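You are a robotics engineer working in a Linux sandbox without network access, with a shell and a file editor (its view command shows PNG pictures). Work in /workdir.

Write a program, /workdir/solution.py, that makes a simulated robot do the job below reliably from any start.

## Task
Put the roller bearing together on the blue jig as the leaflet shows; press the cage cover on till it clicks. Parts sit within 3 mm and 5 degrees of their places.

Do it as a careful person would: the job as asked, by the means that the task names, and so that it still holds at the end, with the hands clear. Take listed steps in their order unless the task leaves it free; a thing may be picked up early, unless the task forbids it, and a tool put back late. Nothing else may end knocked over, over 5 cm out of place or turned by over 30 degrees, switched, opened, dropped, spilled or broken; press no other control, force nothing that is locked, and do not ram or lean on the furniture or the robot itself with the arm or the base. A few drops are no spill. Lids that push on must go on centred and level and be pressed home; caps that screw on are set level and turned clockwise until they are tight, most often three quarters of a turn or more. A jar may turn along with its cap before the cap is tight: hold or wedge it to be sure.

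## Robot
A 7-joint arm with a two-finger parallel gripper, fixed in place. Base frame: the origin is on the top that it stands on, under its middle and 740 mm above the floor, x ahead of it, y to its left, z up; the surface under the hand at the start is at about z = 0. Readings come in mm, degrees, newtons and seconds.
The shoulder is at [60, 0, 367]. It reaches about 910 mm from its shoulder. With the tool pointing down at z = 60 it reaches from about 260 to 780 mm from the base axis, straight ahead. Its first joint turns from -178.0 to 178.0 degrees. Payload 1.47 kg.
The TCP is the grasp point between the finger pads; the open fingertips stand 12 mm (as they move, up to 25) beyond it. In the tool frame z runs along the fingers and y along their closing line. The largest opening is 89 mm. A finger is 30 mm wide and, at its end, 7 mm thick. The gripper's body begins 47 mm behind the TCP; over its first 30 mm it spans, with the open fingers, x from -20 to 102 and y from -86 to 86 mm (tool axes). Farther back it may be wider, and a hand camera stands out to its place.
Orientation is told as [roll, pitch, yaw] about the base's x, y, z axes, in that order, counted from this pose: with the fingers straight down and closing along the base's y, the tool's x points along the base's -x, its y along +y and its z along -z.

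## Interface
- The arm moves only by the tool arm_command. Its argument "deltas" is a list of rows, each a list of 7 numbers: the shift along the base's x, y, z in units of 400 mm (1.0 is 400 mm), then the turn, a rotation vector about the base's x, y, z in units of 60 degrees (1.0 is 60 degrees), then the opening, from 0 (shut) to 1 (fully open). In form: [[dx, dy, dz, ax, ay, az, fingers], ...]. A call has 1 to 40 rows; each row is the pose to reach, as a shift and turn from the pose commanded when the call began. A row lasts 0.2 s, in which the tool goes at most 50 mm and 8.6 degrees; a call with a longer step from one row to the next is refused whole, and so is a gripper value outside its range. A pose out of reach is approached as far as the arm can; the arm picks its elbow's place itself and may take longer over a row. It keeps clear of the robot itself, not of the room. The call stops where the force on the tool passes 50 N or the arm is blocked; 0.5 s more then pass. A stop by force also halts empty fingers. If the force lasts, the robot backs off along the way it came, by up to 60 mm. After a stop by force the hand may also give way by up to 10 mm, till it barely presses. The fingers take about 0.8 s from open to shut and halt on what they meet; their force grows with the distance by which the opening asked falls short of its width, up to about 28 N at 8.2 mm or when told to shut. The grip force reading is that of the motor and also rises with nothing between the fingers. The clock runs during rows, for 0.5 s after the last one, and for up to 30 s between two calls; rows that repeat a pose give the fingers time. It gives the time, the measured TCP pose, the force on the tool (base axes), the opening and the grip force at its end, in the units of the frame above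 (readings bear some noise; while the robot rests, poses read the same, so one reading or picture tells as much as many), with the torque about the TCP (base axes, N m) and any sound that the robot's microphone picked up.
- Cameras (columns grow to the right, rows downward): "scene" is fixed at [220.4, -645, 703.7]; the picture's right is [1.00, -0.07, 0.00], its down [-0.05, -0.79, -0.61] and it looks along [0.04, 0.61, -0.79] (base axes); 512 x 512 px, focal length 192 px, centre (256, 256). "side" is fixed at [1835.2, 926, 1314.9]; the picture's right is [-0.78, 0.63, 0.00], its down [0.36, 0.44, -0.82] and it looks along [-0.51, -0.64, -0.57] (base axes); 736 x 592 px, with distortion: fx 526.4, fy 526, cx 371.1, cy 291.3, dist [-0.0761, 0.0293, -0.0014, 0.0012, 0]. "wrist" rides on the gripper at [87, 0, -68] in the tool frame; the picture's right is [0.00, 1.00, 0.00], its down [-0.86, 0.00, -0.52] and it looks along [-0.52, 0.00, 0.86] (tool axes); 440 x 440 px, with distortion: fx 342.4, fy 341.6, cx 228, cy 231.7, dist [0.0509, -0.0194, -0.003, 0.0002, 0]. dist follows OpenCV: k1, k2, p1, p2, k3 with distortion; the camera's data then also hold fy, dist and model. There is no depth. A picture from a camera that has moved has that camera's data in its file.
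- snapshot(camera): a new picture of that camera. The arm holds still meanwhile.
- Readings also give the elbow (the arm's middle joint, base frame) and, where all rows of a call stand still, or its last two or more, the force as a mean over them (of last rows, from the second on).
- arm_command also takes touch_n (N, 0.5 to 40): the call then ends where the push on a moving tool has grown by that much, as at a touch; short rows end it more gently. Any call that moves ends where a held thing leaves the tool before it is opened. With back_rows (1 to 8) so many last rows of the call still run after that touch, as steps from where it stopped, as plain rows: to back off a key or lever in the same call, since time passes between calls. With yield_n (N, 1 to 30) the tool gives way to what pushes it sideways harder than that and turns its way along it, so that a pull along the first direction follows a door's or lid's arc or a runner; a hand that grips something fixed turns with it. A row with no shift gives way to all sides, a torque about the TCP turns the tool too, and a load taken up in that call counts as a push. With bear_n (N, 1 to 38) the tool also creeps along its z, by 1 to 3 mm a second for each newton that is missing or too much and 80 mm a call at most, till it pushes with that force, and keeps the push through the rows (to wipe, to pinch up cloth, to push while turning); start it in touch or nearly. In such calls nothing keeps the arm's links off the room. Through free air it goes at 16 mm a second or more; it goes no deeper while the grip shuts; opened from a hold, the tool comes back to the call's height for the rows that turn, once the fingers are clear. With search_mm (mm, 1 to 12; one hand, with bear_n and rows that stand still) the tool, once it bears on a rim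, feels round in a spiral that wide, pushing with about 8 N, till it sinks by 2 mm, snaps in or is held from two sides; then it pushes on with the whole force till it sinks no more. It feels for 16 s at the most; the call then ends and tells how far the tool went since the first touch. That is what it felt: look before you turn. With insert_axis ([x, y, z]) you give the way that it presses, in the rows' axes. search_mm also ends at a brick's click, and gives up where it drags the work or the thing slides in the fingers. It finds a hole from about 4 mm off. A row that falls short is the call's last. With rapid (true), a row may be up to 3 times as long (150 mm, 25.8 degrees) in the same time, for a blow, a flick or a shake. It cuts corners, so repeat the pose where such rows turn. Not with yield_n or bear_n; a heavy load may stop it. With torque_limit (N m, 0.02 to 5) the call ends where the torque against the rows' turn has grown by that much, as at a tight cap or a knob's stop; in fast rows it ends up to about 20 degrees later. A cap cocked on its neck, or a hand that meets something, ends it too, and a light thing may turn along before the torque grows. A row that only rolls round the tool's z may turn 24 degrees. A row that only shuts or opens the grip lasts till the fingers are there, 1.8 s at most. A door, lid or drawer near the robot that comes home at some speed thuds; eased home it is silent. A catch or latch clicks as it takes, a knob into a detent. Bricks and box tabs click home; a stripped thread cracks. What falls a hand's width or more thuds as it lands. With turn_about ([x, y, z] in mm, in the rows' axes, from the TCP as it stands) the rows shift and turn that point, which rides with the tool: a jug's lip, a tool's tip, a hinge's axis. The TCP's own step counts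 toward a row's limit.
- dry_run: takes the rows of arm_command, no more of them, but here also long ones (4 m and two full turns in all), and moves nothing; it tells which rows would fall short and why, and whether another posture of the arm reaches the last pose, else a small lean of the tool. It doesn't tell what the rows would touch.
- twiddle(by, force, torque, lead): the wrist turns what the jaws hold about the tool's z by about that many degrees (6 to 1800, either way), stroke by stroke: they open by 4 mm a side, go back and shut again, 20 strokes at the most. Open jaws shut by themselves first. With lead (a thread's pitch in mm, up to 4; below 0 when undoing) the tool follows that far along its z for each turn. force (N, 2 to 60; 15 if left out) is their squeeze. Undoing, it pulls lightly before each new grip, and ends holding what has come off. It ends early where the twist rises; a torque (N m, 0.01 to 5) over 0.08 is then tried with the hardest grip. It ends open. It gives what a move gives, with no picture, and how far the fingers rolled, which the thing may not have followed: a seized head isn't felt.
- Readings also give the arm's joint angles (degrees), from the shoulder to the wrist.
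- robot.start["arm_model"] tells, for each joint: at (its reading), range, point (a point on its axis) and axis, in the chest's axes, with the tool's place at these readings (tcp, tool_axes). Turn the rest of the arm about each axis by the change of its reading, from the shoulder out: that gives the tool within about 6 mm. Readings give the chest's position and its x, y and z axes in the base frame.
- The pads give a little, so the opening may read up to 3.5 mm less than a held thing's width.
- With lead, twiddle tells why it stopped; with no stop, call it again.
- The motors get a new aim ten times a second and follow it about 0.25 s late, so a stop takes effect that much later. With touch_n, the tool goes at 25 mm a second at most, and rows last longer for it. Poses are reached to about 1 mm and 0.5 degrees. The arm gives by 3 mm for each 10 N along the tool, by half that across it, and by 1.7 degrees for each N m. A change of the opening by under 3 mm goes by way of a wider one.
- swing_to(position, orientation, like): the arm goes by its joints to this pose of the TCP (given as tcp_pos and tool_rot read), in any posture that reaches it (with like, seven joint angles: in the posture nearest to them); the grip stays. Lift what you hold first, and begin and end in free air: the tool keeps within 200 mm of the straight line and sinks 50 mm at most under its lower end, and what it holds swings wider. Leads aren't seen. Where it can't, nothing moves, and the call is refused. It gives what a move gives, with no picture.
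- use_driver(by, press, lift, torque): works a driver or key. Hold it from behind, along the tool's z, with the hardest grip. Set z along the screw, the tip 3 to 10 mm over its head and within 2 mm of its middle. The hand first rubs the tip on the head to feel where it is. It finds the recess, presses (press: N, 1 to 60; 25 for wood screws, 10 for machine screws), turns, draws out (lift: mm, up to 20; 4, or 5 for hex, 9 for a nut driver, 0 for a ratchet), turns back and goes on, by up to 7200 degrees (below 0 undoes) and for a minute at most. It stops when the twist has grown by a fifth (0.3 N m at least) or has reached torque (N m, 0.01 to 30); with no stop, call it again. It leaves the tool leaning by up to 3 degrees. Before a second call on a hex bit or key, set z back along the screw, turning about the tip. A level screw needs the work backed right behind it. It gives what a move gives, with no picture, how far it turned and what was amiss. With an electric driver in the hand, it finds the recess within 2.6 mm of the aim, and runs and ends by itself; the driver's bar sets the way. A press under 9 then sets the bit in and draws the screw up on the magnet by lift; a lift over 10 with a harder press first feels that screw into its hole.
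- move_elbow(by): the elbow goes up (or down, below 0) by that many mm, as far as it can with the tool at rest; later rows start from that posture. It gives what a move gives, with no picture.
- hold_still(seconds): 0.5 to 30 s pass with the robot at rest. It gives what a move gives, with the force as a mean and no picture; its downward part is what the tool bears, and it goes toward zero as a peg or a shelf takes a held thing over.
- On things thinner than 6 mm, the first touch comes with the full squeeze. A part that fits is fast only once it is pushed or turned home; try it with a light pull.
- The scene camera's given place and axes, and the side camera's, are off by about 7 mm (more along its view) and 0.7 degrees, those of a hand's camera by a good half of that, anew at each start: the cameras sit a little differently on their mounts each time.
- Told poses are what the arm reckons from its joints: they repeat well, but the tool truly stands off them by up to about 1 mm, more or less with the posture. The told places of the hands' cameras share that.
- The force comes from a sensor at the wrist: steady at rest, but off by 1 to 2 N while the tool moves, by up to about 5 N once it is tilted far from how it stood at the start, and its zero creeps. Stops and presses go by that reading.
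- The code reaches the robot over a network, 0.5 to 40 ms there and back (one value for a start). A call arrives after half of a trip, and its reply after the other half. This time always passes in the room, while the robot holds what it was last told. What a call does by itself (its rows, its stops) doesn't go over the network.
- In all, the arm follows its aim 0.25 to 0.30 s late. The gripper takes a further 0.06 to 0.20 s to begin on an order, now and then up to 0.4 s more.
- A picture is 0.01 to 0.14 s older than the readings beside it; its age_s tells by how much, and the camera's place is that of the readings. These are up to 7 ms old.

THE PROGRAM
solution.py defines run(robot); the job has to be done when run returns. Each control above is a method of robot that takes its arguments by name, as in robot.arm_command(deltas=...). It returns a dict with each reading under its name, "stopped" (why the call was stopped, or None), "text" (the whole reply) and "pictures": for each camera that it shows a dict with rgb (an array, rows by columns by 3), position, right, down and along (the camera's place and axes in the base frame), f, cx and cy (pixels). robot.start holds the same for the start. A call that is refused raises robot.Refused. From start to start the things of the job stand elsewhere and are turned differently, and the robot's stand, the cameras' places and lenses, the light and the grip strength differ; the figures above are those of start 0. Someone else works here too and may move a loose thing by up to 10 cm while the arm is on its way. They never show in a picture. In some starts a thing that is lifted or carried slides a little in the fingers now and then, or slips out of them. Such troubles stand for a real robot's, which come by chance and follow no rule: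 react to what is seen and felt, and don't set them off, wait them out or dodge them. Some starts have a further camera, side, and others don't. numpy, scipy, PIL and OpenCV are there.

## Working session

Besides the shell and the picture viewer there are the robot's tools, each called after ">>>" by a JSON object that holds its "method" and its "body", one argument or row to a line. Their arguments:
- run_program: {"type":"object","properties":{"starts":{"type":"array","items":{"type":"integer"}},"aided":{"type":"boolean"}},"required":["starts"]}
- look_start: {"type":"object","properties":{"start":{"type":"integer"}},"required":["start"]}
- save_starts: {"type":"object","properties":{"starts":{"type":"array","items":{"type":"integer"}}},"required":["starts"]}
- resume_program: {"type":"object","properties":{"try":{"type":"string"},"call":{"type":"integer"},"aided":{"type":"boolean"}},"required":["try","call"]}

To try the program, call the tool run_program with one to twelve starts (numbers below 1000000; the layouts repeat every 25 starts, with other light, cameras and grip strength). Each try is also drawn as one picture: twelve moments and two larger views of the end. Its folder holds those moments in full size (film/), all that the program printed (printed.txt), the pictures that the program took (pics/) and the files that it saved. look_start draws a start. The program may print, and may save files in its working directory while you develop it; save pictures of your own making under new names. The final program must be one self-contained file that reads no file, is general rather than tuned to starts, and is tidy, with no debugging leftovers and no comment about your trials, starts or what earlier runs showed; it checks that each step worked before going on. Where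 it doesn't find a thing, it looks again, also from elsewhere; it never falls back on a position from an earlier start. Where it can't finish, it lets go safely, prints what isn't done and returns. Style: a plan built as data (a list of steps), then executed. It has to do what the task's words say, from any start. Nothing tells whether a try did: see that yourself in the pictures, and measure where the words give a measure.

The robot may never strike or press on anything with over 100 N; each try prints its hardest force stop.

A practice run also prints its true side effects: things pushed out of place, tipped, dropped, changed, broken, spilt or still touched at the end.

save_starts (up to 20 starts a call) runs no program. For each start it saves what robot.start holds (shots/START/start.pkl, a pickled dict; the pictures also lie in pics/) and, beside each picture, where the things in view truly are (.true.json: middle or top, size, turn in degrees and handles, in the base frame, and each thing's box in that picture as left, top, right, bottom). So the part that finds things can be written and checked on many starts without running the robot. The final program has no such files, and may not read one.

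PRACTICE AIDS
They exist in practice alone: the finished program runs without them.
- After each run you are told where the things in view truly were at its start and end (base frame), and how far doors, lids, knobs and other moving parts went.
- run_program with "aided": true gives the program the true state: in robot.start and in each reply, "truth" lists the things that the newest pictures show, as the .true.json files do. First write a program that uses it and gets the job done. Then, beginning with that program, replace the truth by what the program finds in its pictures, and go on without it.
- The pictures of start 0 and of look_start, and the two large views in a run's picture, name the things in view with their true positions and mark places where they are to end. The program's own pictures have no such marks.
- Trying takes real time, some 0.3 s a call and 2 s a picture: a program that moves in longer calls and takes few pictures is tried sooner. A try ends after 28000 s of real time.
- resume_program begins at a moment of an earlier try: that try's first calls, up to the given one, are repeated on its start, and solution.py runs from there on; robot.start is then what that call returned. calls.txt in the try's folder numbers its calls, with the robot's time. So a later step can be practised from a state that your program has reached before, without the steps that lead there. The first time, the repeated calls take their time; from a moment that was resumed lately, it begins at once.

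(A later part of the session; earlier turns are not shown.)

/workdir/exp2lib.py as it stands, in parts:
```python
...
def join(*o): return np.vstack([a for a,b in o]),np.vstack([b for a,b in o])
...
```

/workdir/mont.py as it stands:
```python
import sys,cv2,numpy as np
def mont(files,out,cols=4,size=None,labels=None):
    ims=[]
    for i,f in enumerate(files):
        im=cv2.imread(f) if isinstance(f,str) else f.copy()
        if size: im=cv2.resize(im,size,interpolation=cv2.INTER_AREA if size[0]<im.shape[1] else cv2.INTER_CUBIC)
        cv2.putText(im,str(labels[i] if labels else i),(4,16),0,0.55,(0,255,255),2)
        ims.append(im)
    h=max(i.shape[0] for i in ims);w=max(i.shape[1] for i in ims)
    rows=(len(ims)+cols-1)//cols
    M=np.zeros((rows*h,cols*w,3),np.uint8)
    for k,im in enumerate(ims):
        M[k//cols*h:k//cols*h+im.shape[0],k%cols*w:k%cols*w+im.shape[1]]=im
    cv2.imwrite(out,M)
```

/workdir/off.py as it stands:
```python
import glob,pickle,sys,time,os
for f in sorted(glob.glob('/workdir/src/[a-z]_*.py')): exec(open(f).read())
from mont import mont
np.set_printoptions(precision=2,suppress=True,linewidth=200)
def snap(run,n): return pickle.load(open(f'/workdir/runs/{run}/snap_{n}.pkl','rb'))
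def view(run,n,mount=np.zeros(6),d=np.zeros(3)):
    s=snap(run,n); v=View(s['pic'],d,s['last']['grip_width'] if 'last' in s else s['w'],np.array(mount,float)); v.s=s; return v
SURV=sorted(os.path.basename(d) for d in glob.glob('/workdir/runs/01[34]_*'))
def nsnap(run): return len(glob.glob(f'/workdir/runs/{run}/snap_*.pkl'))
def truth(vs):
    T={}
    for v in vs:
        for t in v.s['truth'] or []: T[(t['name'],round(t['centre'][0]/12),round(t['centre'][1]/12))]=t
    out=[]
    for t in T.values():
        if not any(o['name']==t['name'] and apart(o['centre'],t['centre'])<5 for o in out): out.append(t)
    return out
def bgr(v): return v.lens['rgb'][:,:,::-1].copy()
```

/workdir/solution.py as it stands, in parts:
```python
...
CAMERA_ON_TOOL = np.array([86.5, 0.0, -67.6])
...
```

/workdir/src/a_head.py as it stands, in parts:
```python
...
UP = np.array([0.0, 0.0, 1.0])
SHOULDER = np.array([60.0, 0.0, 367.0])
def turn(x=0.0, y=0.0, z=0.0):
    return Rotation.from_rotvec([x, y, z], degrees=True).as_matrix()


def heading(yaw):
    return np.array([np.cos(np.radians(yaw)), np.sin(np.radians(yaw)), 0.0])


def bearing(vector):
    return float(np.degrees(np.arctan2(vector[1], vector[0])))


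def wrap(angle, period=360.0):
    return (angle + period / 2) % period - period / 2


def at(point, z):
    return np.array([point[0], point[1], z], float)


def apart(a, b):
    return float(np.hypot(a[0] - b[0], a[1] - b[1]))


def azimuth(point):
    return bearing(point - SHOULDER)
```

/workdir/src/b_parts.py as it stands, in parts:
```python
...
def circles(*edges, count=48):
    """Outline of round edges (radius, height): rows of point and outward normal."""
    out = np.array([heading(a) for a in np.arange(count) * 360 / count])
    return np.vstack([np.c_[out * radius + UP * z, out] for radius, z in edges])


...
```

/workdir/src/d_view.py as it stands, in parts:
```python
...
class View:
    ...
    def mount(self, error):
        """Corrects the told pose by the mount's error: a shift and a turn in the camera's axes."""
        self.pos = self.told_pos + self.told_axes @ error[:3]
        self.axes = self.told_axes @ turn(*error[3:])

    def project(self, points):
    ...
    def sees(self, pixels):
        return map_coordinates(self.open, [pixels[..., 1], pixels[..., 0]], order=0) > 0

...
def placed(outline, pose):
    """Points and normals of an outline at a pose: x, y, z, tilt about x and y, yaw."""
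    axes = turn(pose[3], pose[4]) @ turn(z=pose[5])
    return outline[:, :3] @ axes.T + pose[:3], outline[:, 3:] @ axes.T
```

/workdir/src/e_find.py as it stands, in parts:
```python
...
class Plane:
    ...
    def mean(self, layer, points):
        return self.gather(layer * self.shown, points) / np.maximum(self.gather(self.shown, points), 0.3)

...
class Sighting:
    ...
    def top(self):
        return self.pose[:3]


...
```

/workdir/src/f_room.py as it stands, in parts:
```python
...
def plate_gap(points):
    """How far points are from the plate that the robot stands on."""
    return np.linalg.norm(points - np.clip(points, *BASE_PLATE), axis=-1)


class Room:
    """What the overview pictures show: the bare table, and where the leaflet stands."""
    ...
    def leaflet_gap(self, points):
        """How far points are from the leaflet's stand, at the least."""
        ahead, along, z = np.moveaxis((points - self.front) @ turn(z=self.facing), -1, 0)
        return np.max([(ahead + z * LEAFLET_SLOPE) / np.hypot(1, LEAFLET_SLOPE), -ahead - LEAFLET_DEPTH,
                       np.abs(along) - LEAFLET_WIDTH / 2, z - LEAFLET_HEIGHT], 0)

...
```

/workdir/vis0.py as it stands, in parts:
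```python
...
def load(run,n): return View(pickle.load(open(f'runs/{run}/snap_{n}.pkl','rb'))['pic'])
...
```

View /workdir/v/a.png

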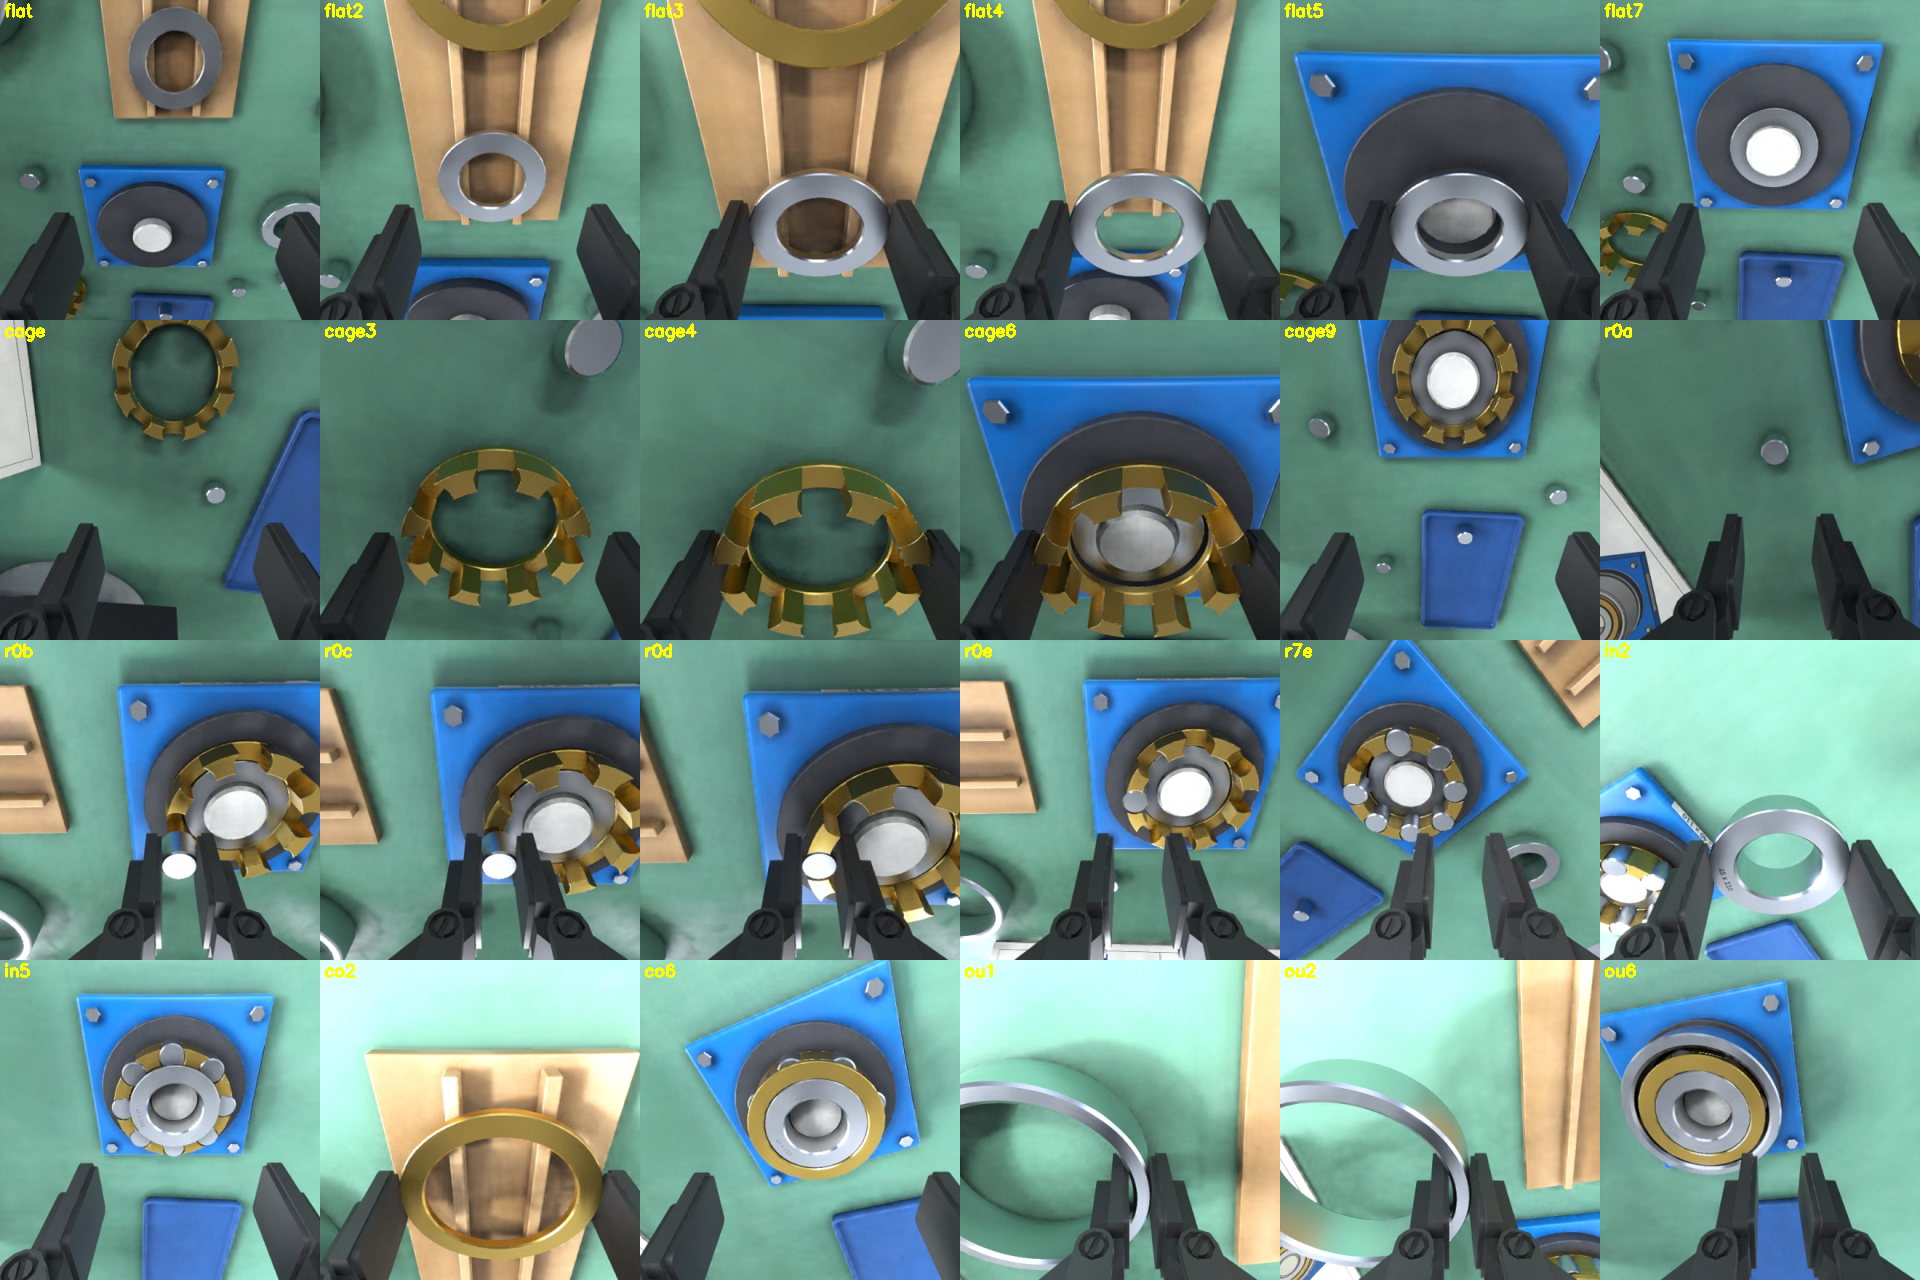

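```bash
cd /workdir; cat > t4.py <<'E'
from off import *
import json
R=pickle.load(open('surv.pkl','rb'))
def rect_gap(p,t):
    l=(at(p,0)-at(t['centre'],0))@turn(z=t['yaw']); d=np.abs(l[:2])-np.array(t['size'][:2])/2
    return np.linalg.norm(np.maximum(d,0)) if (d>0).any() else d.max()
for run in SURV:
    J,tc,S,T=R[run]; L=[t for t in T if t['name']=='leaflet'][0]
    room=Room.__new__(Room); room.front=at(L['centre'],0)+heading(L['yaw']-90)*96.5; room.facing=L['yaw']-90
    parts=[t for t in T if t['name'] not in('leaflet','ring rest','shallow tray')]
    out=[]
    for t in parts:
        c=np.array(t['centre']); r=apart(c,SHOULDER); rad=t['size'][0]/2; n=t['name'].split()[-2 if 'ring' in t['name'].split() else -1][:5]
        f=[]
        if r>690: f.append(f'far{r:.0f}')
        pg=plate_gap(at(c,85))
        if pg<110: f.append(f'plate{pg:.0f}@{c[0]:.0f},{c[1]:.0f}')
        lg=room.leaflet_gap(at(c,0))
        if lg<60: f.append(f'leaf{lg:.0f}')
        g=min(apart(c,o['centre'])-rad-o['size'][0]/2 for o in parts if o is not t)
        if g<16: f.append(f'nb{g:.0f}')
        for o in T:
            if o['name'] in('ring rest','shallow tray') and t['foot_top_z'][0]<1 and rect_gap(c,o)-rad<16: f.append(f"{o['name'][-4:]}{rect_gap(c,o)-rad:.0f}")
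        jg=rect_gap(c,dict(centre=J[:3],yaw=L['yaw'],size=[140,140]))-rad
        if jg<16: f.append(f'jig{jg:.0f}')
        if f: out.append(n+':'+'/'.join(f))
    print(run[-3:],len(parts),f'J r{apart(J,SHOULDER):.0f} az{azimuth(J[:3]):.0f} leaf{room.leaflet_gap(at(J,0)):.0f}',' '.join(out))
E
python t4.py
```

```text
100 13 J r460 az17 leaf216 rolle:far737 rolle:far794 rolle:far762 cover:plate93@230,30
101 13 J r461 az-32 leaf206 rolle:plate99@232,-155 cover:far716
102 13 J r477 az14 leaf201 outer:far765 rolle:plate97@234,90/leaf30 cover:far761 rolle:tray1
103 13 J r402 az32 leaf203 outer:far755 rolle:plate75@212,18 rolle:plate75@212,220
104 13 J r494 az21 leaf209 inner:jig3 cover:far760
105 13 J r475 az27 leaf203 outer:far763 rolle:plate63@200,-62 cover:far765 rolle:leaf54
106 13 J r470 az34 leaf209 inner:leaf58 outer:far722 cover:far717 rolle:plate65@188,254 rolle:plate48@74,261
107 13 J r481 az-23 leaf191 outer:far747 rolle:plate62@181,-172 cover:far768 rolle:leaf59
108 13 J r441 az11 leaf203 cage:plate97@234,3 rolle:jig6 cover:far714
109 14 J r500 az66 leaf202 cage:far825 rolle:far713 rolle:far779
110 13 J r359 az38 leaf203 outer:far707 rolle:plate79@216,140 rolle:plate104@229,261 rolle:plate7@144,74
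111 13 J r524 az16 leaf211 steel:far696 cage:leaf57 outer:far722 cover:far802 rolle:tray2
112 13 J r397 az-60 leaf188 outer:far800 rolle:plate83@125,-211 rolle:plate63@200,-23
113 13 J r451 az19 leaf201 cage:plate106@243,116 outer:far691 rolle:plate43@180,-80 rolle:jig9 rolle:jig15
114 13 J r397 az-20 leaf208 outer:far718 rolle:plate97@234,-1 rolle:leaf42 rolle:leaf42
115 13 J r474 az14 leaf212 outer:far779 rolle:plate81@218,-119 cover:far751 rolle:plate94@231,60
116 15 J r520 az74 leaf214 cage:far753 rolle:far692 rolle:far756 rolle:far720 cover:plate60@196,221 eleme:far877
117 13 J r522 az16 leaf211 steel:far698 cage:plate102@239,2 outer:far749 cover:far811 rolle:leaf50 rolle:leaf25
118 13 J r373 az10 leaf204 rolle:far732 rolle:far701 rolle:jig14 rolle:far763 cover:plate86@223,-92
119 13 J r497 az22 leaf208 steel:far691 cover:far802 rolle:leaf59
120 13 J r384 az10 leaf202 inner:leaf58 rolle:far727 rolle:far726
121 13 J r461 az-32 leaf203 cage:plate51@188,-23 outer:far725 cover:far710 rolle:leaf46
122 13 J r483 az14 leaf204 cage:jig13 outer:far753 rolle:leaf20 cover:far752
123 13 J r510 az9 leaf204 steel:far715 cover:far799 rolle:jig8
```

```bash
cd /workdir; python - <<'E'
from off import *
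R=pickle.load(open('surv.pkl','rb'))
for run in ('013_start109','014_start116'):
    print(run,[(t['name'],t['centre'],t['size']) for t in R[run][3] if 'roller' not in t['name'] or t['name']!='bearing roller'], sum(t['name']=='bearing roller' for t in R[run][3]))
st=pickle.load(open('shots/1/start.pkl','rb')); print(st.keys()); print([ (j['range']) for j in st['arm_model']['joints']] if 'joints' in st['arm_model'] else st['arm_model'])
for run in SURV[:5]:
    D=[]
    for n in range(1,22):
        v=view(run,n); D.append(v.told_pos-v.s['last']['tcp_pos']-v.told_axes@CAMERA_AXES.T@CAMERA_ON_TOOL)
    D=np.array(D); print(run,D.mean(0),D.std(0),v.lens['position'],v.lens['right'],v.s['last']['tcp_pos'])
print(v.s['last'].keys())
for run in SURV:
    T=R[run][3]; c=[t for t in T if t['name']=='cage cover'][0]; r=[t for t in T if t['name']=='ring rest'][0]; f=[t for t in T if t['name']=='flat steel ring'][0]
    print(run[-3:],round(apart(c['centre'],SHOULDER)),round(wrap(r['yaw']-azimuth(np.array(c['centre'])),180)),round(apart(c['centre'],f['centre'])),end=' | ')
E
sed -n 1,200p explib.py | head -90
```

```text
013_start109 [('flat steel ring', [254.0, 251.0, 21.0], [65.0, 65.0, 5.0]), ('pronged cage', [407.0, 749.0, 11.0], [87.0, 87.0, 22.0]), ('ribbed inner ring', [136.0, 448.0, 11.0], [65.0, 65.0, 22.0]), ('large outer ring', [395.0, 154.0, 14.0], [110.0, 110.0, 27.0]), ('cage cover', [254.0, 136.0, 20.0], [87.0, 87.0, 5.0]), ('scrap tray', [240.0, -540.0, 13.0], [140.0, 110.0, 25.0]), ('ring rest', [254.0, 186.0, 9.0], [220.0, 100.0, 18.0]), ('leaflet', [595.0, 469.0, 133.0], [420.0, 193.0, 265.0]), ('leaflet', [539.0, -760.0, 133.0], [420.0, 193.0, 265.0])] 8
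014_start116 [('flat steel ring', [173.0, 333.0, 21.0], [65.0, 65.0, 5.0]), ('pronged cage', [342.0, 698.0, 11.0], [87.0, 87.0, 22.0]), ('ribbed inner ring', [312.0, 313.0, 11.0], [65.0, 65.0, 22.0]), ('large outer ring', [428.0, 159.0, 14.0], [110.0, 110.0, 27.0]), ('cage cover', [196.0, 221.0, 20.0], [87.0, 87.0, 5.0]), ('scrap tray', [190.0, -490.0, 13.0], [140.0, 110.0, 25.0]), ('ring rest', [186.0, 270.0, 9.0], [220.0, 100.0, 18.0]), ('leaflet', [548.0, 561.0, 133.0], [420.0, 193.0, 265.0]), ('leaflet', [489.0, -710.0, 133.0], [420.0, 193.0, 265.0]), ('fresh element', [170.0, -870.0, 20.0], [30.0, 30.0, 40.0]), ('shallow tray', [201.0, 722.0, 6.0], [220.0, 115.0, 11.0])] 8
dict_keys(['stopped', 'text', 't', 'tcp_pos', 'tool_rot', 'ft_force', 'torque', 'grip_width', 'grip_force', 'joint angles', 'elbow', 'chest position', 'chest axes', 'pictures', 'arm_model'])
{'at': [-104.82, -54.27, 74.21, 130.98, 53.02, 77.41, 123.3], 'range': [[-175.0, 175.0], [-116.0, 118.0], [-175.0, 175.0], [-3.0, 181.0], [-175.0, 175.0], [-95.0, 178.0], [-175.0, 175.0]], 'point': [[60.0, 0.0, 0.0], [60.0, 0.0, 0.0], [120.8, 229.9, 171.1], [167.5, 209.0, 182.7], [408.3, -45.1, 154.1], [408.3, -45.1, 154.1], [450.0, -108.8, 57.2]], 'axis': [[0.0, 0.0, 1.0], [0.9667, -0.2557, 0.0], [0.2076, 0.7848, 0.584], [0.4067, 0.4737, -0.7812], [0.5355, -0.8164, -0.2162], [0.8359, 0.5488, -0.0019], [-0.0007, -0.0025, -1.0]], 'slides': [False, False, False, False, False, False, False], 'tcp': [449.9, -109.2, -92.6], 'tool_axes': [[-1.0, 0.0003, 0.0007], [0.0003, 1.0, -0.0025], [-0.0007, -0.0025, -1.0]]}
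import numpy as np, cv2, json, pickle
from scipy.spatial.transform import Rotation as Rot
R0=np.diag([-1.,1.,-1.])
def rot_of(rpy): return Rot.from_euler('xyz',rpy,degrees=True).as_matrix()@R0
def rpy_of(R): return Rot.from_matrix(R@R0).as_euler('xyz',degrees=True)
class Arm:
    def __init__(s,robot):
        s.r=robot; s.last=robot.start; s.g=min(1,robot.start['grip_width']/88.8); s.n=0
        s.sync()
    def sync(s): s.p=np.array(s.last['tcp_pos'],float); s.R=rot_of(s.last['tool_rot'])
    def send(s,rows,**kw):
        s.last=s.r.arm_command(deltas=[[float(x) for x in r] for r in rows],**kw)
        if s.last['stopped'] or any('reach' in k for k in s.last) or 'bear_n' in kw or 'yield_n' in kw:
            t=np.array(s.last['tcp_pos'],float); d=np.array(rows[-1][:3])
            if 'as far along' in str(s.last['stopped']) and d.any(): d/=np.linalg.norm(d); s.p=s.p+d*(d@(t-s.p))
            else: s.p=t
            if any('reach' in k for k in s.last): s.sync()
        else:
            r=np.array(rows[-1]); s.p=s.p+r[:3]*400; s.R=Rot.from_rotvec(r[3:6]*60,degrees=True).as_matrix()@s.R
        return s.last
    def rows(s,p,R,g,step=45,ang=8):
        d=np.array(p,float)-s.p; rv=Rot.from_matrix(R@s.R.T).as_rotvec(degrees=True)
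        n=max(1,int(np.ceil(max(np.linalg.norm(d)/step,np.linalg.norm(rv)/ang))))
        return [[*(d*k/n/400),*(rv*k/n/60),g] for k in range(1,n+1)]
    def move(s,p=None,R=None,g=None,step=45,hold=0,**kw):
        p=s.p if p is None else p; R=s.R if R is None else R
        if g is not None: s.g=g
        rows=s.rows(p,R,s.g,step); rows+= [rows[-1]]*hold
        s.send(rows[:40],**kw)
        s.show('move')
        return s.last
    def show(s,tag):
        l=s.last
        print(tag,l['t'],l['tcp_pos'],'err',np.round(l['tcp_pos']-s.p,1).tolist(),np.round(Rot.from_matrix(rot_of(l['tool_rot'])@s.R.T).as_rotvec(degrees=True),1).tolist(),'F',l['ft_force'],'T',l['torque'],'w',l['grip_width'],l['grip_force'],'J',l['joint angles'],l['stopped'],{k:v for k,v in l.items() if k not in('t','tcp_pos','tool_rot','ft_force','torque','grip_width','grip_force','joint angles','stopped','text','pictures','elbow','chest position','chest axes','truth')},list(l.get('pictures',{})))
    def snap(s,cam='wrist',name=None):
        r=s.r.snapshot(camera=cam); s.n+=1
        pic=r['pictures'][cam]
        pickle.dump({'pic':pic,'tcp':s.last['tcp_pos'],'rot':s.last['tool_rot'],'truth':r.get('truth'),'cmd':(s.p,s.R),'q':s.last['joint angles'],'w':s.last['grip_width']},open(f'snap_{name or s.n}.pkl','wb'))
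        return r
def look_pose(cam_pos,target,up=(0,0,1)):
    z=np.array(target,float)-cam_pos; z/=np.linalg.norm(z)
    up=np.array(up,float); y=up-z*(up@z); y/=np.linalg.norm(y)
    x=np.cross(y,z)
    C=np.column_stack([x,y,z])
    a=np.radians(31.15)
    Ct=np.column_stack([[0,1,0],[-np.cos(a),0,-np.sin(a)],[-np.sin(a),0,np.cos(a)]])
    R=C@Ct.T
    return np.array(cam_pos,float)-R@np.array([87,0,-68.]),R
SH=np.array([60.,0.])
def Rz(a): return Rot.from_euler('z',a,degrees=True).as_matrix()
def Ry(a): return Rot.from_euler('y',a,degrees=True).as_matrix()
def az(p): return np.degrees(np.arctan2(p[1]-SH[1],p[0]-SH[0]))
def orient(p,lean,spin): return Rz(az(p))@Ry(-lean)@Rz(180+spin)@R0
def polar(a,r,z): return np.array([SH[0]+r*np.cos(np.radians(a)),r*np.sin(np.radians(a)),z])
def state(p,R):
    M=Rz(-az(p))@R; lean=np.degrees(np.arctan2(M[0,2],-M[2,2]))
    N=Ry(lean)@M@R0@Rz(-180); return np.array([az(p),np.hypot(*(p[:2]-SH)),p[2],lean,np.degrees(np.arctan2(N[1,0],N[0,0]))])
def travel(a,p,lean,spin,g=None,hold=0,show=True):
    if g is not None: a.g=g
    s0=state(a.p,a.R); p=np.array(p,float); s1=np.array([az(p),np.hypot(*(p[:2]-SH)),p[2],lean,spin])
    d=s1-s0
    n=int(max(1,np.ceil(np.linalg.norm([np.radians(d[0])*max(s0[1],s1[1]),d[1],d[2]])/44),np.ceil((abs(d[0]+d[4])+abs(d[3])+abs(d[0])*np.sin(np.radians(max(abs(s0[3]),abs(s1[3])))))/7.5)))
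    path=[s0+d*k/n for k in range(1,n+1)]+[s1]*hold
    while path:
        part,path=path[:18],path[18:]
        rows=[]
        for s in part:
            q=polar(*s[:3]);R=orient(q,s[3],s[4])
            rows.append([*map(float,(q-a.p)/400),*map(float,Rot.from_matrix(R@a.R.T).as_rotvec(degrees=True)/60),a.g])
        a.send(rows)
    if show:a.show('trav')
def home(a,p,lean=0,spin=0):
    p=np.array(p,float)
    a.last=a.r.swing_to(position=list(map(float,p)),orientation=list(map(float,rpy_of(orient(p,lean,spin)))),like=[float(az(p)),0,0,120,0,60,float(-spin)]); a.p=p; a.R=orient(p,lean,spin); a.show('swing')
def touch(a,z,n=3,step=2,g=None,**kw):
    if g is not None: a.g=g
    d=z-a.p[2]; k=int(np.ceil(abs(d)/step))
    a.send([[0,0,float(d*i/k/400),0,0,0,a.g] for i in range(1,k+1)],touch_n=n,**kw); a.show('touch')
def grip(a,w,hold=1):
    a.g=w/88.8; a.send([[0,0,0,0,0,0,a.g]]*hold); a.show('grip')

def run(robot):
    try: body(robot)
    finally: print("\n"*3000)Traceback (most recent call last):
  File "<stdin>", line 9, in <module>
  File "/workdir/off.py", line 7, in view
    s=snap(run,n); v=View(s['pic'],d,s['last']['grip_width'] if 'last' in s else s['w'],np.array(mount,float)); v.s=s; return v
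  File "/workdir/off.py", line 5, in snap
    def snap(run,n): return pickle.load(open(f'/workdir/runs/{run}/snap_{n}.pkl','rb'))
                                        ~~~~^^^^^^^^^^^^^^^^^^^^^^^^^^^^^^^^^^^^^^^^^^
FileNotFoundError: [Errno 2] No such file or directory: '/workdir/runs/013_start100/snap_21.pkl'
```

```bash
cd /workdir; python - <<'E'
from off import *
R=pickle.load(open('surv.pkl','rb'))
for run in SURV[:2]+SURV[-3:]:
    D=[]
    for n in range(1,nsnap(run)+1):
        v=view(run,n); D.append(v.told_pos-v.s['last']['tcp_pos']-v.told_axes@CAMERA_AXES.T@CAMERA_ON_TOOL)
    D=np.array(D); print(run,len(D),D.mean(0),D.std(0),v.lens['position'],v.lens['right'],v.s['last']['tcp_pos'])
print(v.s['last'].keys())
for run in SURV:
    T=R[run][3]; c=[t for t in T if t['name']=='cage cover'][0]; r=[t for t in T if t['name']=='ring rest'][0]; f=[t for t in T if t['name']=='flat steel ring'][0]
    print(run[-3:],round(apart(c['centre'],SHOULDER)),round(wrap(r['yaw']-azimuth(np.array(c['centre'])),180)),round(apart(c['centre'],f['centre'])),end=' | ')
E
```

```text
013_start100 20 [0.9  0.01 0.5 ] [0.17 0.15 0.16] [470.9 490.8 453.4] [ 0.77 -0.64  0.  ] [445.1, 460.4, 350.5]
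013_start101 21 [ 0.92 -0.16  0.51] [0.16 0.17 0.17] [226.3 617.2 452.9] [ 0.97 -0.26  0.  ] [215.2, 578.9, 350.1]
014_start121 21 [ 0.77 -0.73  0.6 ] [0.15 0.13 0.18] [226.2 616.9 453.4] [ 0.97 -0.26 -0.  ] [214.9, 579.5, 350.2]
014_start122 21 [0.9  0.45 0.62] [0.15 0.2  0.14] [228.6 617.2 452.9] [ 0.97 -0.26 -0.  ] [216.8, 578.7, 349.9]
014_start123 21 [ 0.08 -0.92  0.54] [0.16 0.11 0.2 ] [225.8 616.2 452.6] [ 0.97 -0.26  0.  ] [215.5, 579.3, 349.4]
dict_keys(['stopped', 'text', 't', 'tcp_pos', 'tool_rot', 'ft_force', 'torque', 'grip_width', 'grip_force', 'joint angles', 'elbow', 'chest position', 'chest axes'])
100 173 4 115 | 101 716 22 115 | 102 761 14 115 | 103 622 8 115 | 104 760 21 115 | 105 765 -14 114 | 106 717 -22 114 | 107 768 40 115 | 108 714 24 115 | 109 237 55 115 | 110 676 25 115 | 111 802 20 115 | 112 678 -25 115 | 113 668 43 115 | 114 612 16 114 | 115 751 -5 116 | 116 259 44 114 | 117 811 -8 115 | 118 187 66 115 | 119 802 14 115 | 120 287 -76 115 | 121 710 11 115 | 122 752 -2 116 | 123 799 40 115 | 
```

```bash
cd /workdir; cat > src/e_fit.py <<'E'


# --------------------------------------------------------------------------- measuring things

def trace(view, points, normals, reach):
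    """Pixels of the strongest edge within reach of each outline point, their normals, and which are clear."""
    pixels = view.project(points)
    along = view.project(points + 0.01 * np.cross(normals, UP)) - pixels
    across = np.c_[-along[:, 1], along[:, 0]] / (np.linalg.norm(along, axis=1, keepdims=True) + 1e-12)
    across *= np.sign(np.sum(across * (view.project(points + 0.01 * normals) - pixels), 1, keepdims=True))
    steps = np.arange(-reach - 2, reach + 2.1, 0.25)
    line = pixels[:, None] + steps[:, None] * across[:, None]
    profile = cv2.remap(view.image, line.astype(np.float32), None, cv2.INTER_LINEAR)
    slope = 4 * np.linalg.norm(gaussian_filter1d(profile, 2.5, axis=1, order=1, mode="nearest"), axis=2)
    crest = (slope >= np.roll(slope, 1, 1)) & (slope > np.roll(slope, -1, 1)) & (np.abs(steps) <= reach)
    best = np.argmax(crest * slope * np.exp(-0.5 * (steps / reach) ** 2), 1).clip(1, len(steps) - 2)
    before, peak, after = (slope[np.arange(len(best)), best + k] for k in (-1, 0, 1))
    shift = steps[best] + np.clip((before - after) / np.minimum(before - 2 * peak + after, -1e-9) / 8, -0.25, 0.25)
    shown = view.sees(line[:, 0]) & view.sees(line[:, -1])
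    return pixels + shift[:, None] * across, across, shown, crest.any(1) & (peak > 0.02)


def fit_edges(views, model, start, spread, reaches):
    """Adjusts a model's figures till its outline lies on the edges; also tells the share that does."""
    start, spread = np.r_[start, 0.0], np.r_[spread, 0.3]
    free = spread > 0

    def figures(change):
        full = start.copy()
        full[free] += change * spread[free]
        return full

    def misses(change):
        *now, blur = figures(change)
        return np.concatenate([np.sum((edge - view.project(model(np.array(now), view)[0])) * across, 1)[shown & clear]
                               for view, (edge, across, shown, clear) in zip(views, traced)]) - blur

    change = np.zeros(free.sum())
    for reach in reaches:
        traced = [trace(view, *model(figures(change)[:-1], view), reach) for view in views]
        change = least_squares(lambda c: np.r_[misses(c), c * 0.6], change, loss="soft_l1", f_scale=0.4, max_nfev=8).x
    expected = sum(max(shown.sum(), 0.3 * len(shown)) for _, _, shown, _ in traced)
    return figures(change)[:-1], float(np.sum(np.abs(misses(change)) < 1) / expected)


def refine(outline, views, pose, spread, reaches=(5, 3, 2)):
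    return Sighting(*fit_edges(views, lambda now, view: placed(outline, now), pose, spread, reaches))


def jig_outline(disc, view):
    """The silhouettes of post, disc and plate, for the pose of the disc's top."""
    side = np.array([[70, y, -11, 1, 0, 0] for y in np.linspace(-60, 60, 12)], float).reshape(-1, 3)
    plate = np.vstack([(side @ turn(z=90 * k).T).reshape(-1, 6) for k in range(4)])
    points, normals = placed(np.vstack([circles((19.7, POST - 1.5)), circles((57.5, -0.7)), plate]), disc)
    facing = np.sum(normals * (view.pos - points), 1) > 0
    return points - np.outer(facing * np.repeat([9.5, 9.3, 11], 48), UP), normals


def calibrate(views, disc, mount, reaches):
    """The pose of the jig's disc, whose height is known, and the error of the camera's mount."""
    def model(now, view):
        view.mount(now[6:])
        return jig_outline(now[:6], view)

    found, share = fit_edges(views, model, np.r_[disc, mount], [5, 5, 0, 0, 0, 3, 6, 6, 8, 0.7, 0.7, 0.7], reaches)
    return Sighting(found[:6], share), found[6:]
E
mv src/e_find.py src/da_find.tmp; mv src/da_find.tmp src/e_find.py; mv src/f_room.py src/g_room.py; mv src/e_fit.py src/f_fit.py
cat > t5.py <<'E'
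from off import *
for run,J in(('008_start1',(450.4,-240.9)),('008_start26',(450.4,-240.9))):
    S=[snap(run,f'c{k}') for k in range(20)]
    vs=[view(run,f'c{k}') for k in range(20)]
    d=np.mean([v.told_pos-v.s['tcp']-v.told_axes@CAMERA_AXES.T@CAMERA_ON_TOOL for v in vs],0)
    vs=[view(run,f'c{k}',d=d) for k in range(20)]
    if run=='008_start1':
        for k,v in enumerate(vs): 
            R=v.told_axes@CAMERA_AXES.T; print(k,np.array(v.s['tcp'])-at(J,22),round(bearing(R[:,1])+90),round(np.degrees(np.arccos(-R[2,2]))))
    for z in(22,23.2):
      for sel in (range(20),range(0,20,2),range(1,20,2),range(0,20,3)):
        t=time.time(); w=[vs[i] for i in sel]
        for v in w: v.mount(np.zeros(6))
        j,m=calibrate(w,np.r_[J,z,0,0,2.],np.zeros(6),(20,10,5,3,2)); print(run,z,len(w),j.pose,round(j.score,2),m,round(time.time()-t,1))
E
python t5.py
```

```text
0 [ 80.5 -50.6 231.4] -32 0
1 [ 22.  131.9 231.5] -32 0
2 [-108.1  -80.   232.2] -32 0
3 [ 186.2 -176.5  231.4] -32 0
4 [-33.2  20.2 197.3] -32 31
5 [-72.2 184.7 197.3] -32 31
6 [-198.2  -19.8  196.8] -32 31
7 [ 69.7 -42.8 196.8] -32 31
8 [-32.9  20.7  47.2] -32 31
9 [-1.6  0.8 71.8] -32 0
10 [-1.8  0.7 71.7] -32 0
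11 [  2.2  62.8 112.6] -32 0
12 [-55.3 -30.8 112.5] -32 0
13 [-1.2 -2.9 72.2] 58 0
14 [ 1.9 -2.2 72.8] 138 0
15 [ 1.2  1.5 72.5] 238 0
16 [ 2.5 -2.3 72.5] 158 0
17 [-1.5  1.  72. ] -32 0
18 [ 46.6 -28.8 106.8] -32 15
19 [ 46.3 -29.3 106.9] -32 15
008_start1 22 20 [ 449.76 -240.13   22.      0.      0.     -0.01] 0.77 [-5.56  2.81  1.08 -0.14 -0.13  0.16] 3.2
008_start1 22 10 [ 449.82 -240.15   22.      0.      0.      0.02] 0.74 [-5.46  2.29  0.42 -0.28 -0.16  0.17] 1.5
008_start1 22 10 [ 449.76 -240.07   22.      0.      0.     -0.09] 0.79 [-5.66  3.12  1.45 -0.05 -0.11  0.22] 1.5
008_start1 22 7 [ 449.69 -240.13   22.      0.      0.     -0.05] 0.83 [-5.64  3.11  1.34 -0.08 -0.11  0.17] 1.3
008_start1 23.2 20 [ 449.76 -240.13   23.2     0.      0.      0.11] 0.74 [-5.58  3.76 -0.01 -0.04 -0.13  0.17] 4.0
008_start1 23.2 10 [ 449.73 -240.11   23.2     0.      0.      0.2 ] 0.71 [-5.46  3.03 -0.72 -0.24 -0.16  0.2 ] 1.9
008_start1 23.2 10 [ 449.75 -240.07   23.2     0.      0.     -0.01] 0.78 [-5.65  3.98  0.42  0.02 -0.11  0.18] 2.0
008_start1 23.2 7 [ 449.8  -240.08   23.2     0.      0.      0.08] 0.81 [-5.74  4.   -0.08 -0.01 -0.11  0.26] 1.3
008_start26 22 20 [ 449.2  -239.98   22.      0.      0.      0.04] 0.81 [-1.28 -4.25 -0.86  0.55 -0.1  -0.07] 3.6
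008_start26 22 10 [ 449.25 -239.97   22.      0.      0.      0.04] 0.81 [-1.41 -4.34 -1.2   0.55 -0.04 -0.08] 1.7
008_start26 22 10 [ 449.21 -239.95   22.      0.      0.      0.08] 0.82 [-1.24 -4.13 -0.9   0.56 -0.13 -0.11] 1.9
008_start26 22 7 [ 448.99 -239.96   22.      0.      0.     -0.03] 0.85 [-1.38 -4.17 -0.57  0.56 -0.06 -0.07] 1.4
008_start26 23.2 20 [ 449.14 -239.95   23.2     0.      0.      0.05] 0.79 [-1.28 -3.49 -1.97  0.61 -0.1  -0.07] 3.7
008_start26 23.2 10 [ 449.13 -239.92   23.2     0.      0.      0.04] 0.8 [-1.41 -3.72 -2.22  0.57 -0.04 -0.07] 1.6
008_start26 23.2 10 [ 449.19 -239.95   23.2     0.      0.      0.09] 0.8 [-1.21 -3.28 -2.    0.63 -0.14 -0.15] 1.9
008_start26 23.2 7 [ 449.05 -239.94   23.2     0.      0.     -0.02] 0.85 [-1.36 -3.34 -2.05  0.62 -0.07  0.01] 1.3
```

```bash
cd /workdir; cat > t6.py <<'E'
from off import *
def jo(disc,view,g):
    side = np.array([[g[4], y, -10-g[5], 1, 0, 0] for y in np.linspace(-60, 60, 12)], float).reshape(-1, 3)
    plate = np.vstack([(side @ turn(z=90 * k).T).reshape(-1, 6) for k in range(4)])
    points, normals = placed(np.vstack([circles((g[0], g[1])), circles((g[2], g[3])), plate]), disc)
    facing = np.sum(normals * (view.pos - points), 1) > 0
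    return points - np.outer(facing * np.repeat([g[1]-g[6], 10+g[3]-g[7], 12-g[5]-g[8]], 48), UP), normals
ims=[]
for run,J in(('008_start1',(450.4,-240.9)),('008_start26',(450.4,-240.9))):
    vs=[view(run,f'c{k}') for k in range(20)]
    d=np.mean([v.told_pos-v.s['tcp']-v.told_axes@CAMERA_AXES.T@CAMERA_ON_TOOL for v in vs],0)
    vs=[view(run,f'c{k}',d=d) for k in range(20)]
    j,m=calibrate(vs,np.r_[J,22.6,0,0,2.],np.zeros(6),(20,10,5,3,2))
    def model(now,v): v.mount(now[6:12]); return jo(now[:6],v,now[12:])
    x,sh=fit_edges(vs,model,np.r_[j.pose,m,19.7,9.5,57.5,-.7,70,1,0,0,0],[5,5,3,0,0,3,6,6,8,.7,.7,.7]+[1]*9,(3,2,2))
    print(x,sh)
    for k in(9,11,14):
        v=vs[k]; P,N=model(x,v); im=cv2.resize(bgr(v),None,fx=2,fy=2,interpolation=cv2.INTER_CUBIC); e,ac,shown,clear=trace(v,P,N,2); uv=v.project(P)
        for p,q,s,c in zip(uv,e,shown,clear):
            if s: cv2.circle(im,tuple((p*2+.5).round().astype(int)),2,(0,255,0) if c and np.linalg.norm(p-q)<1 else (0,0,255),-1)
        ims.append(im)
mont(ims,'v/a.png',3,size=(640,640))
E
python t6.py
```

```text
[ 449.81 -240.06   22.12    0.      0.      0.04   -5.51    2.51    1.06   -0.19   -0.16    0.18   19.58    8.82   57.81   -1.14   69.24    1.58    0.02    1.11    2.36] 0.8924451060662448
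[ 449.23 -239.89   22.68    0.      0.     -0.03   -1.32   -4.07   -1.2     0.56   -0.1    -0.07   19.57    8.95   57.75   -1.17   69.26    1.41   -0.02    0.92    2.58] 0.9507171754321442
```

View /workdir/v/a.png

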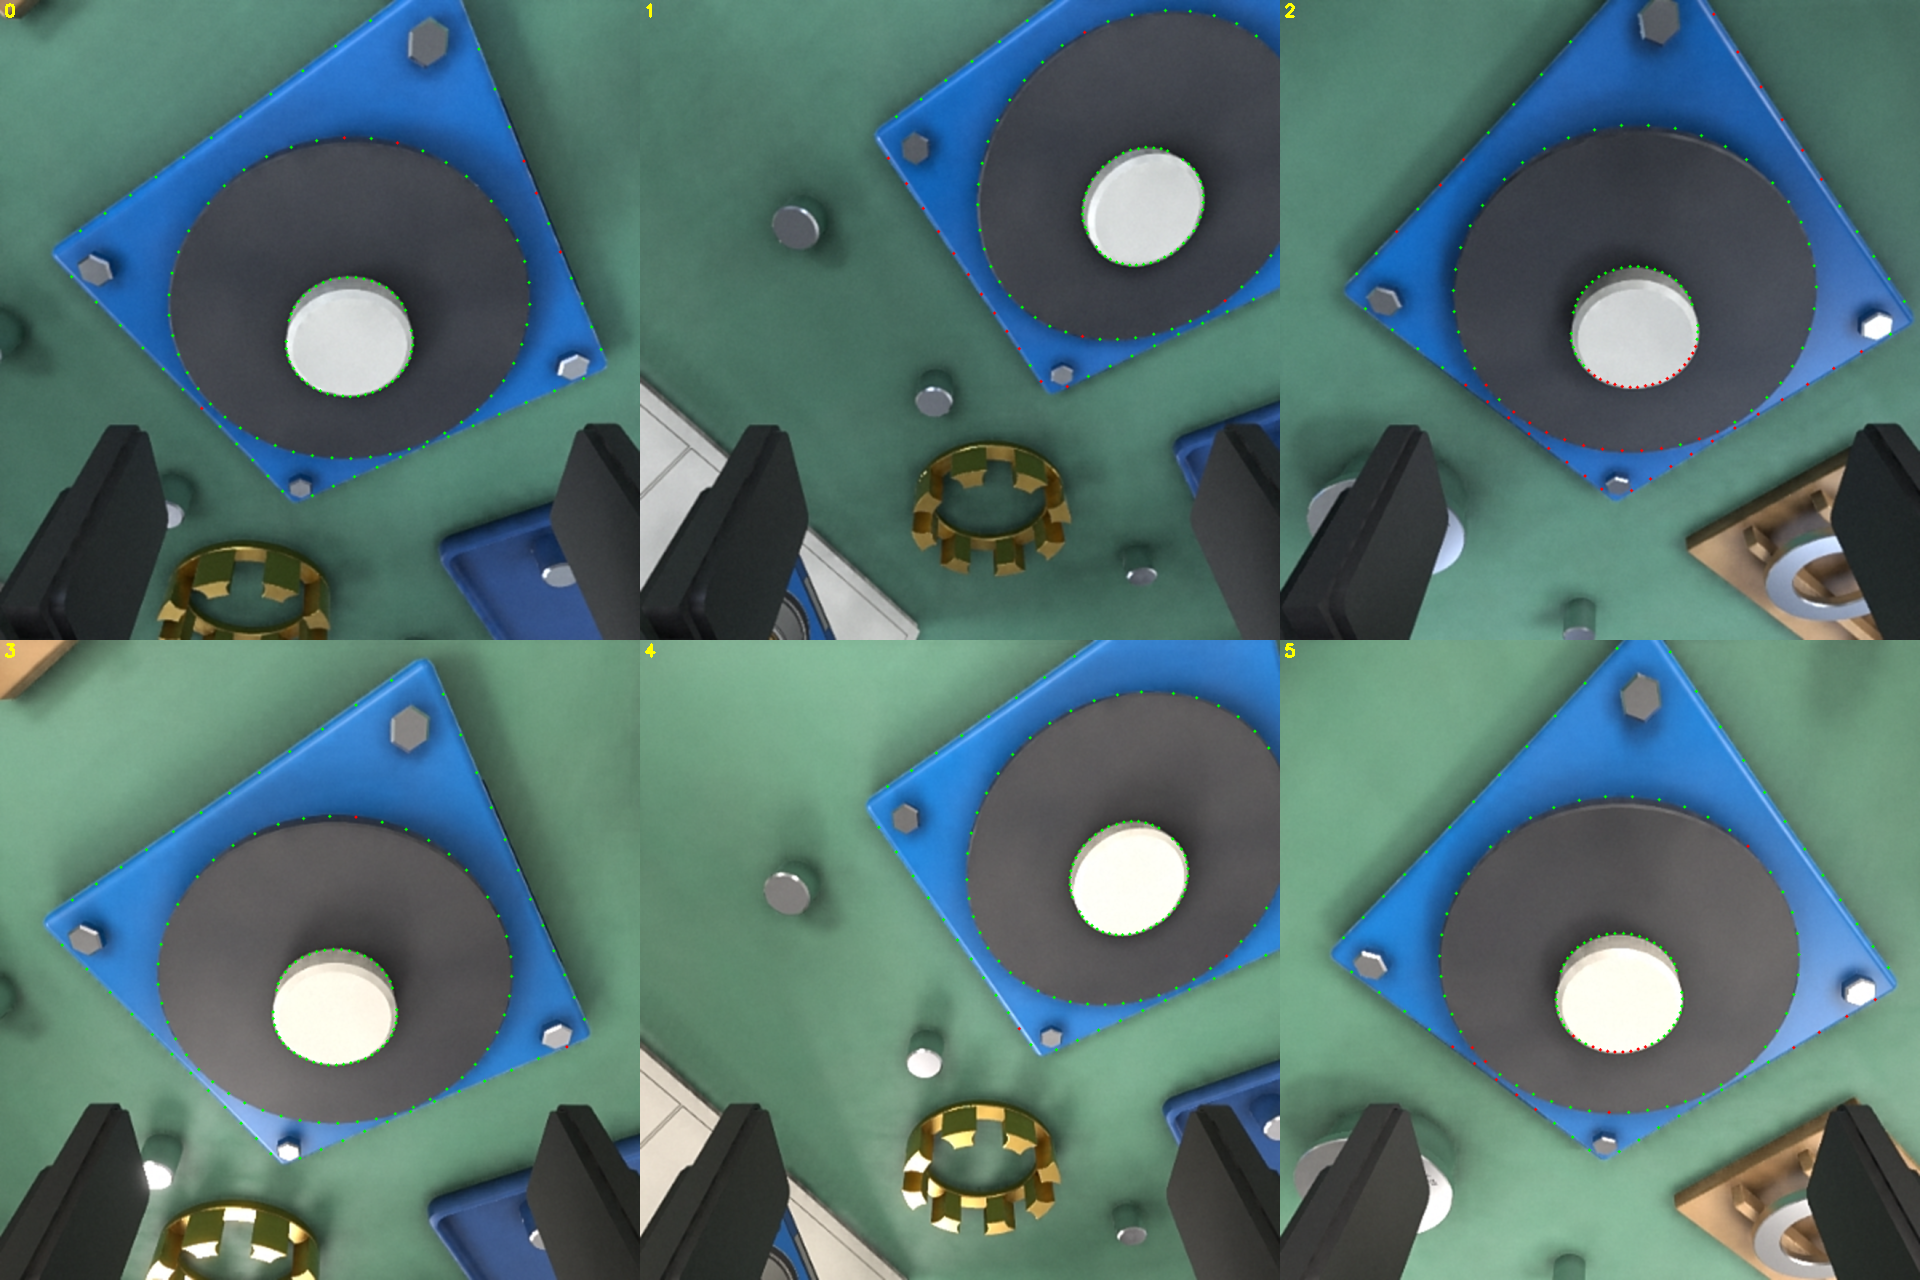

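```bash
cd /workdir; grep -v '^$' runs/013_start100/printed.txt | tail -8 | cut -c1-200; grep -h -o "stopped[^}]*" runs/01[0-2]_start1/printed.txt | sort | uniq -c | head; cat runs/012_start1/calls.txt | tail -5 | cut -c1-200; grep -h "dry" runs/00[3-7]*/printed.txt | cut -c1-400 | sort | uniq | head -12
```

```text
                                ~~^^^^^^^^^^^^^^^
  File "solution.py", line 174, in go
    a.follow([p for u,v in zip(P,P[1:]) for p in between(u,v)]); robot.snapshot(camera='wrist')
    ~~~~~~~~^^^^^^^^^^^^^^^^^^^^^^^^^^^^^^^^^^^^^^^^^^^^^^^^^^^
  File "solution.py", line 147, in follow
    raise Trouble(f"the arm stopped on its way ({self.reading['stopped'] or 'out of reach'})")
<run_path>.Trouble: the arm stopped on its way (out of reach)
cpu 0.2
      1 stopped in row 11: the force on the tool changed by as much as was asked; the commanded pose now lies on the row's line, as far along as the tool got {"joints allow a turn about the tool's z of": [160.0, -280.0], 'stopped in row 11': "the force on the tool changed by as much as was asked; the commanded pose now lies on the row's line, as far along as the tool got"
      1 stopped in row 11: the force on the tool changed by as much as was asked; the commanded pose now lies on the row's line, as far along as the tool got {"joints allow a turn about the tool's z of": [210.0, -230.0], 'stopped in row 11': "the force on the tool changed by as much as was asked; the commanded pose now lies on the row's line, as far along as the tool got"
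      1 stopped in row 11: the force on the tool changed by as much as was asked; the commanded pose now lies on the row's line, as far along as the tool got {"joints allow a turn about the tool's z of": [250.0, -190.0], 'stopped in row 11': "the force on the tool changed by as much as was asked; the commanded pose now lies on the row's line, as far along as the tool got"
      1 stopped in row 12: the force on the tool changed by as much as was asked; the commanded pose now lies on the row's line, as far along as the tool got {"joints allow a turn about the tool's z of": [200.0, -240.0], 'stopped in row 12': "the force on the tool changed by as much as was asked; the commanded pose now lies on the row's line, as far along as the tool got"
      3 stopped in row 12: the force on the tool changed by as much as was asked; the commanded pose now lies on the row's line, as far along as the tool got {"joints allow a turn about the tool's z of": [250.0, -190.0], 'stopped in row 12': "the force on the tool changed by as much as was asked; the commanded pose now lies on the row's line, as far along as the tool got"
      1 stopped in row 13: the force on the tool changed by as much as was asked; the commanded pose now lies on the row's line, as far along as the tool got {"joints allow a turn about the tool's z of": [250.0, -190.0], 'stopped in row 13': "the force on the tool changed by as much as was asked; the commanded pose now lies on the row's line, as far along as the tool got"
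      1 stopped in row 5: the force on the tool changed by as much as was asked; the commanded pose now lies on the row's line, as far along as the tool got {"joints allow a turn about the tool's z of": [160.0, -280.0], 'stopped in row 5': "the force on the tool changed by as much as was asked; the commanded pose now lies on the row's line, as far along as the tool got"
      1 stopped in row 5: the force on the tool changed by as much as was asked; the commanded pose now lies on the row's line, as far along as the tool got {"joints allow a turn about the tool's z of": [250.0, -180.0], 'stopped in row 5': "the force on the tool changed by as much as was asked; the commanded pose now lies on the row's line, as far along as the tool got"
      1 stopped in row 5: the force on the tool changed by as much as was asked; the commanded pose now lies on the row's line, as far along as the tool got {"joints allow a turn about the tool's z of": [290.0, -140.0], 'stopped in row 5': "the force on the tool changed by as much as was asked; the commanded pose now lies on the row's line, as far along as the tool got"
      1 stopped in row 5: the force on the tool changed by as much as was asked; the commanded pose now lies on the row's line, as far along as the tool got {"joints allow a turn about the tool's z of": [300.0, -140.0], 'stopped in row 5': "the force on the tool changed by as much as was asked; the commanded pose now lies on the row's line, as far along as the tool got"
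298 302.9 s arm_command
299 304.1 s arm_command
300 304.1 s snapshot
301 305.1 s arm_command
302 305.1 s snapshot
```

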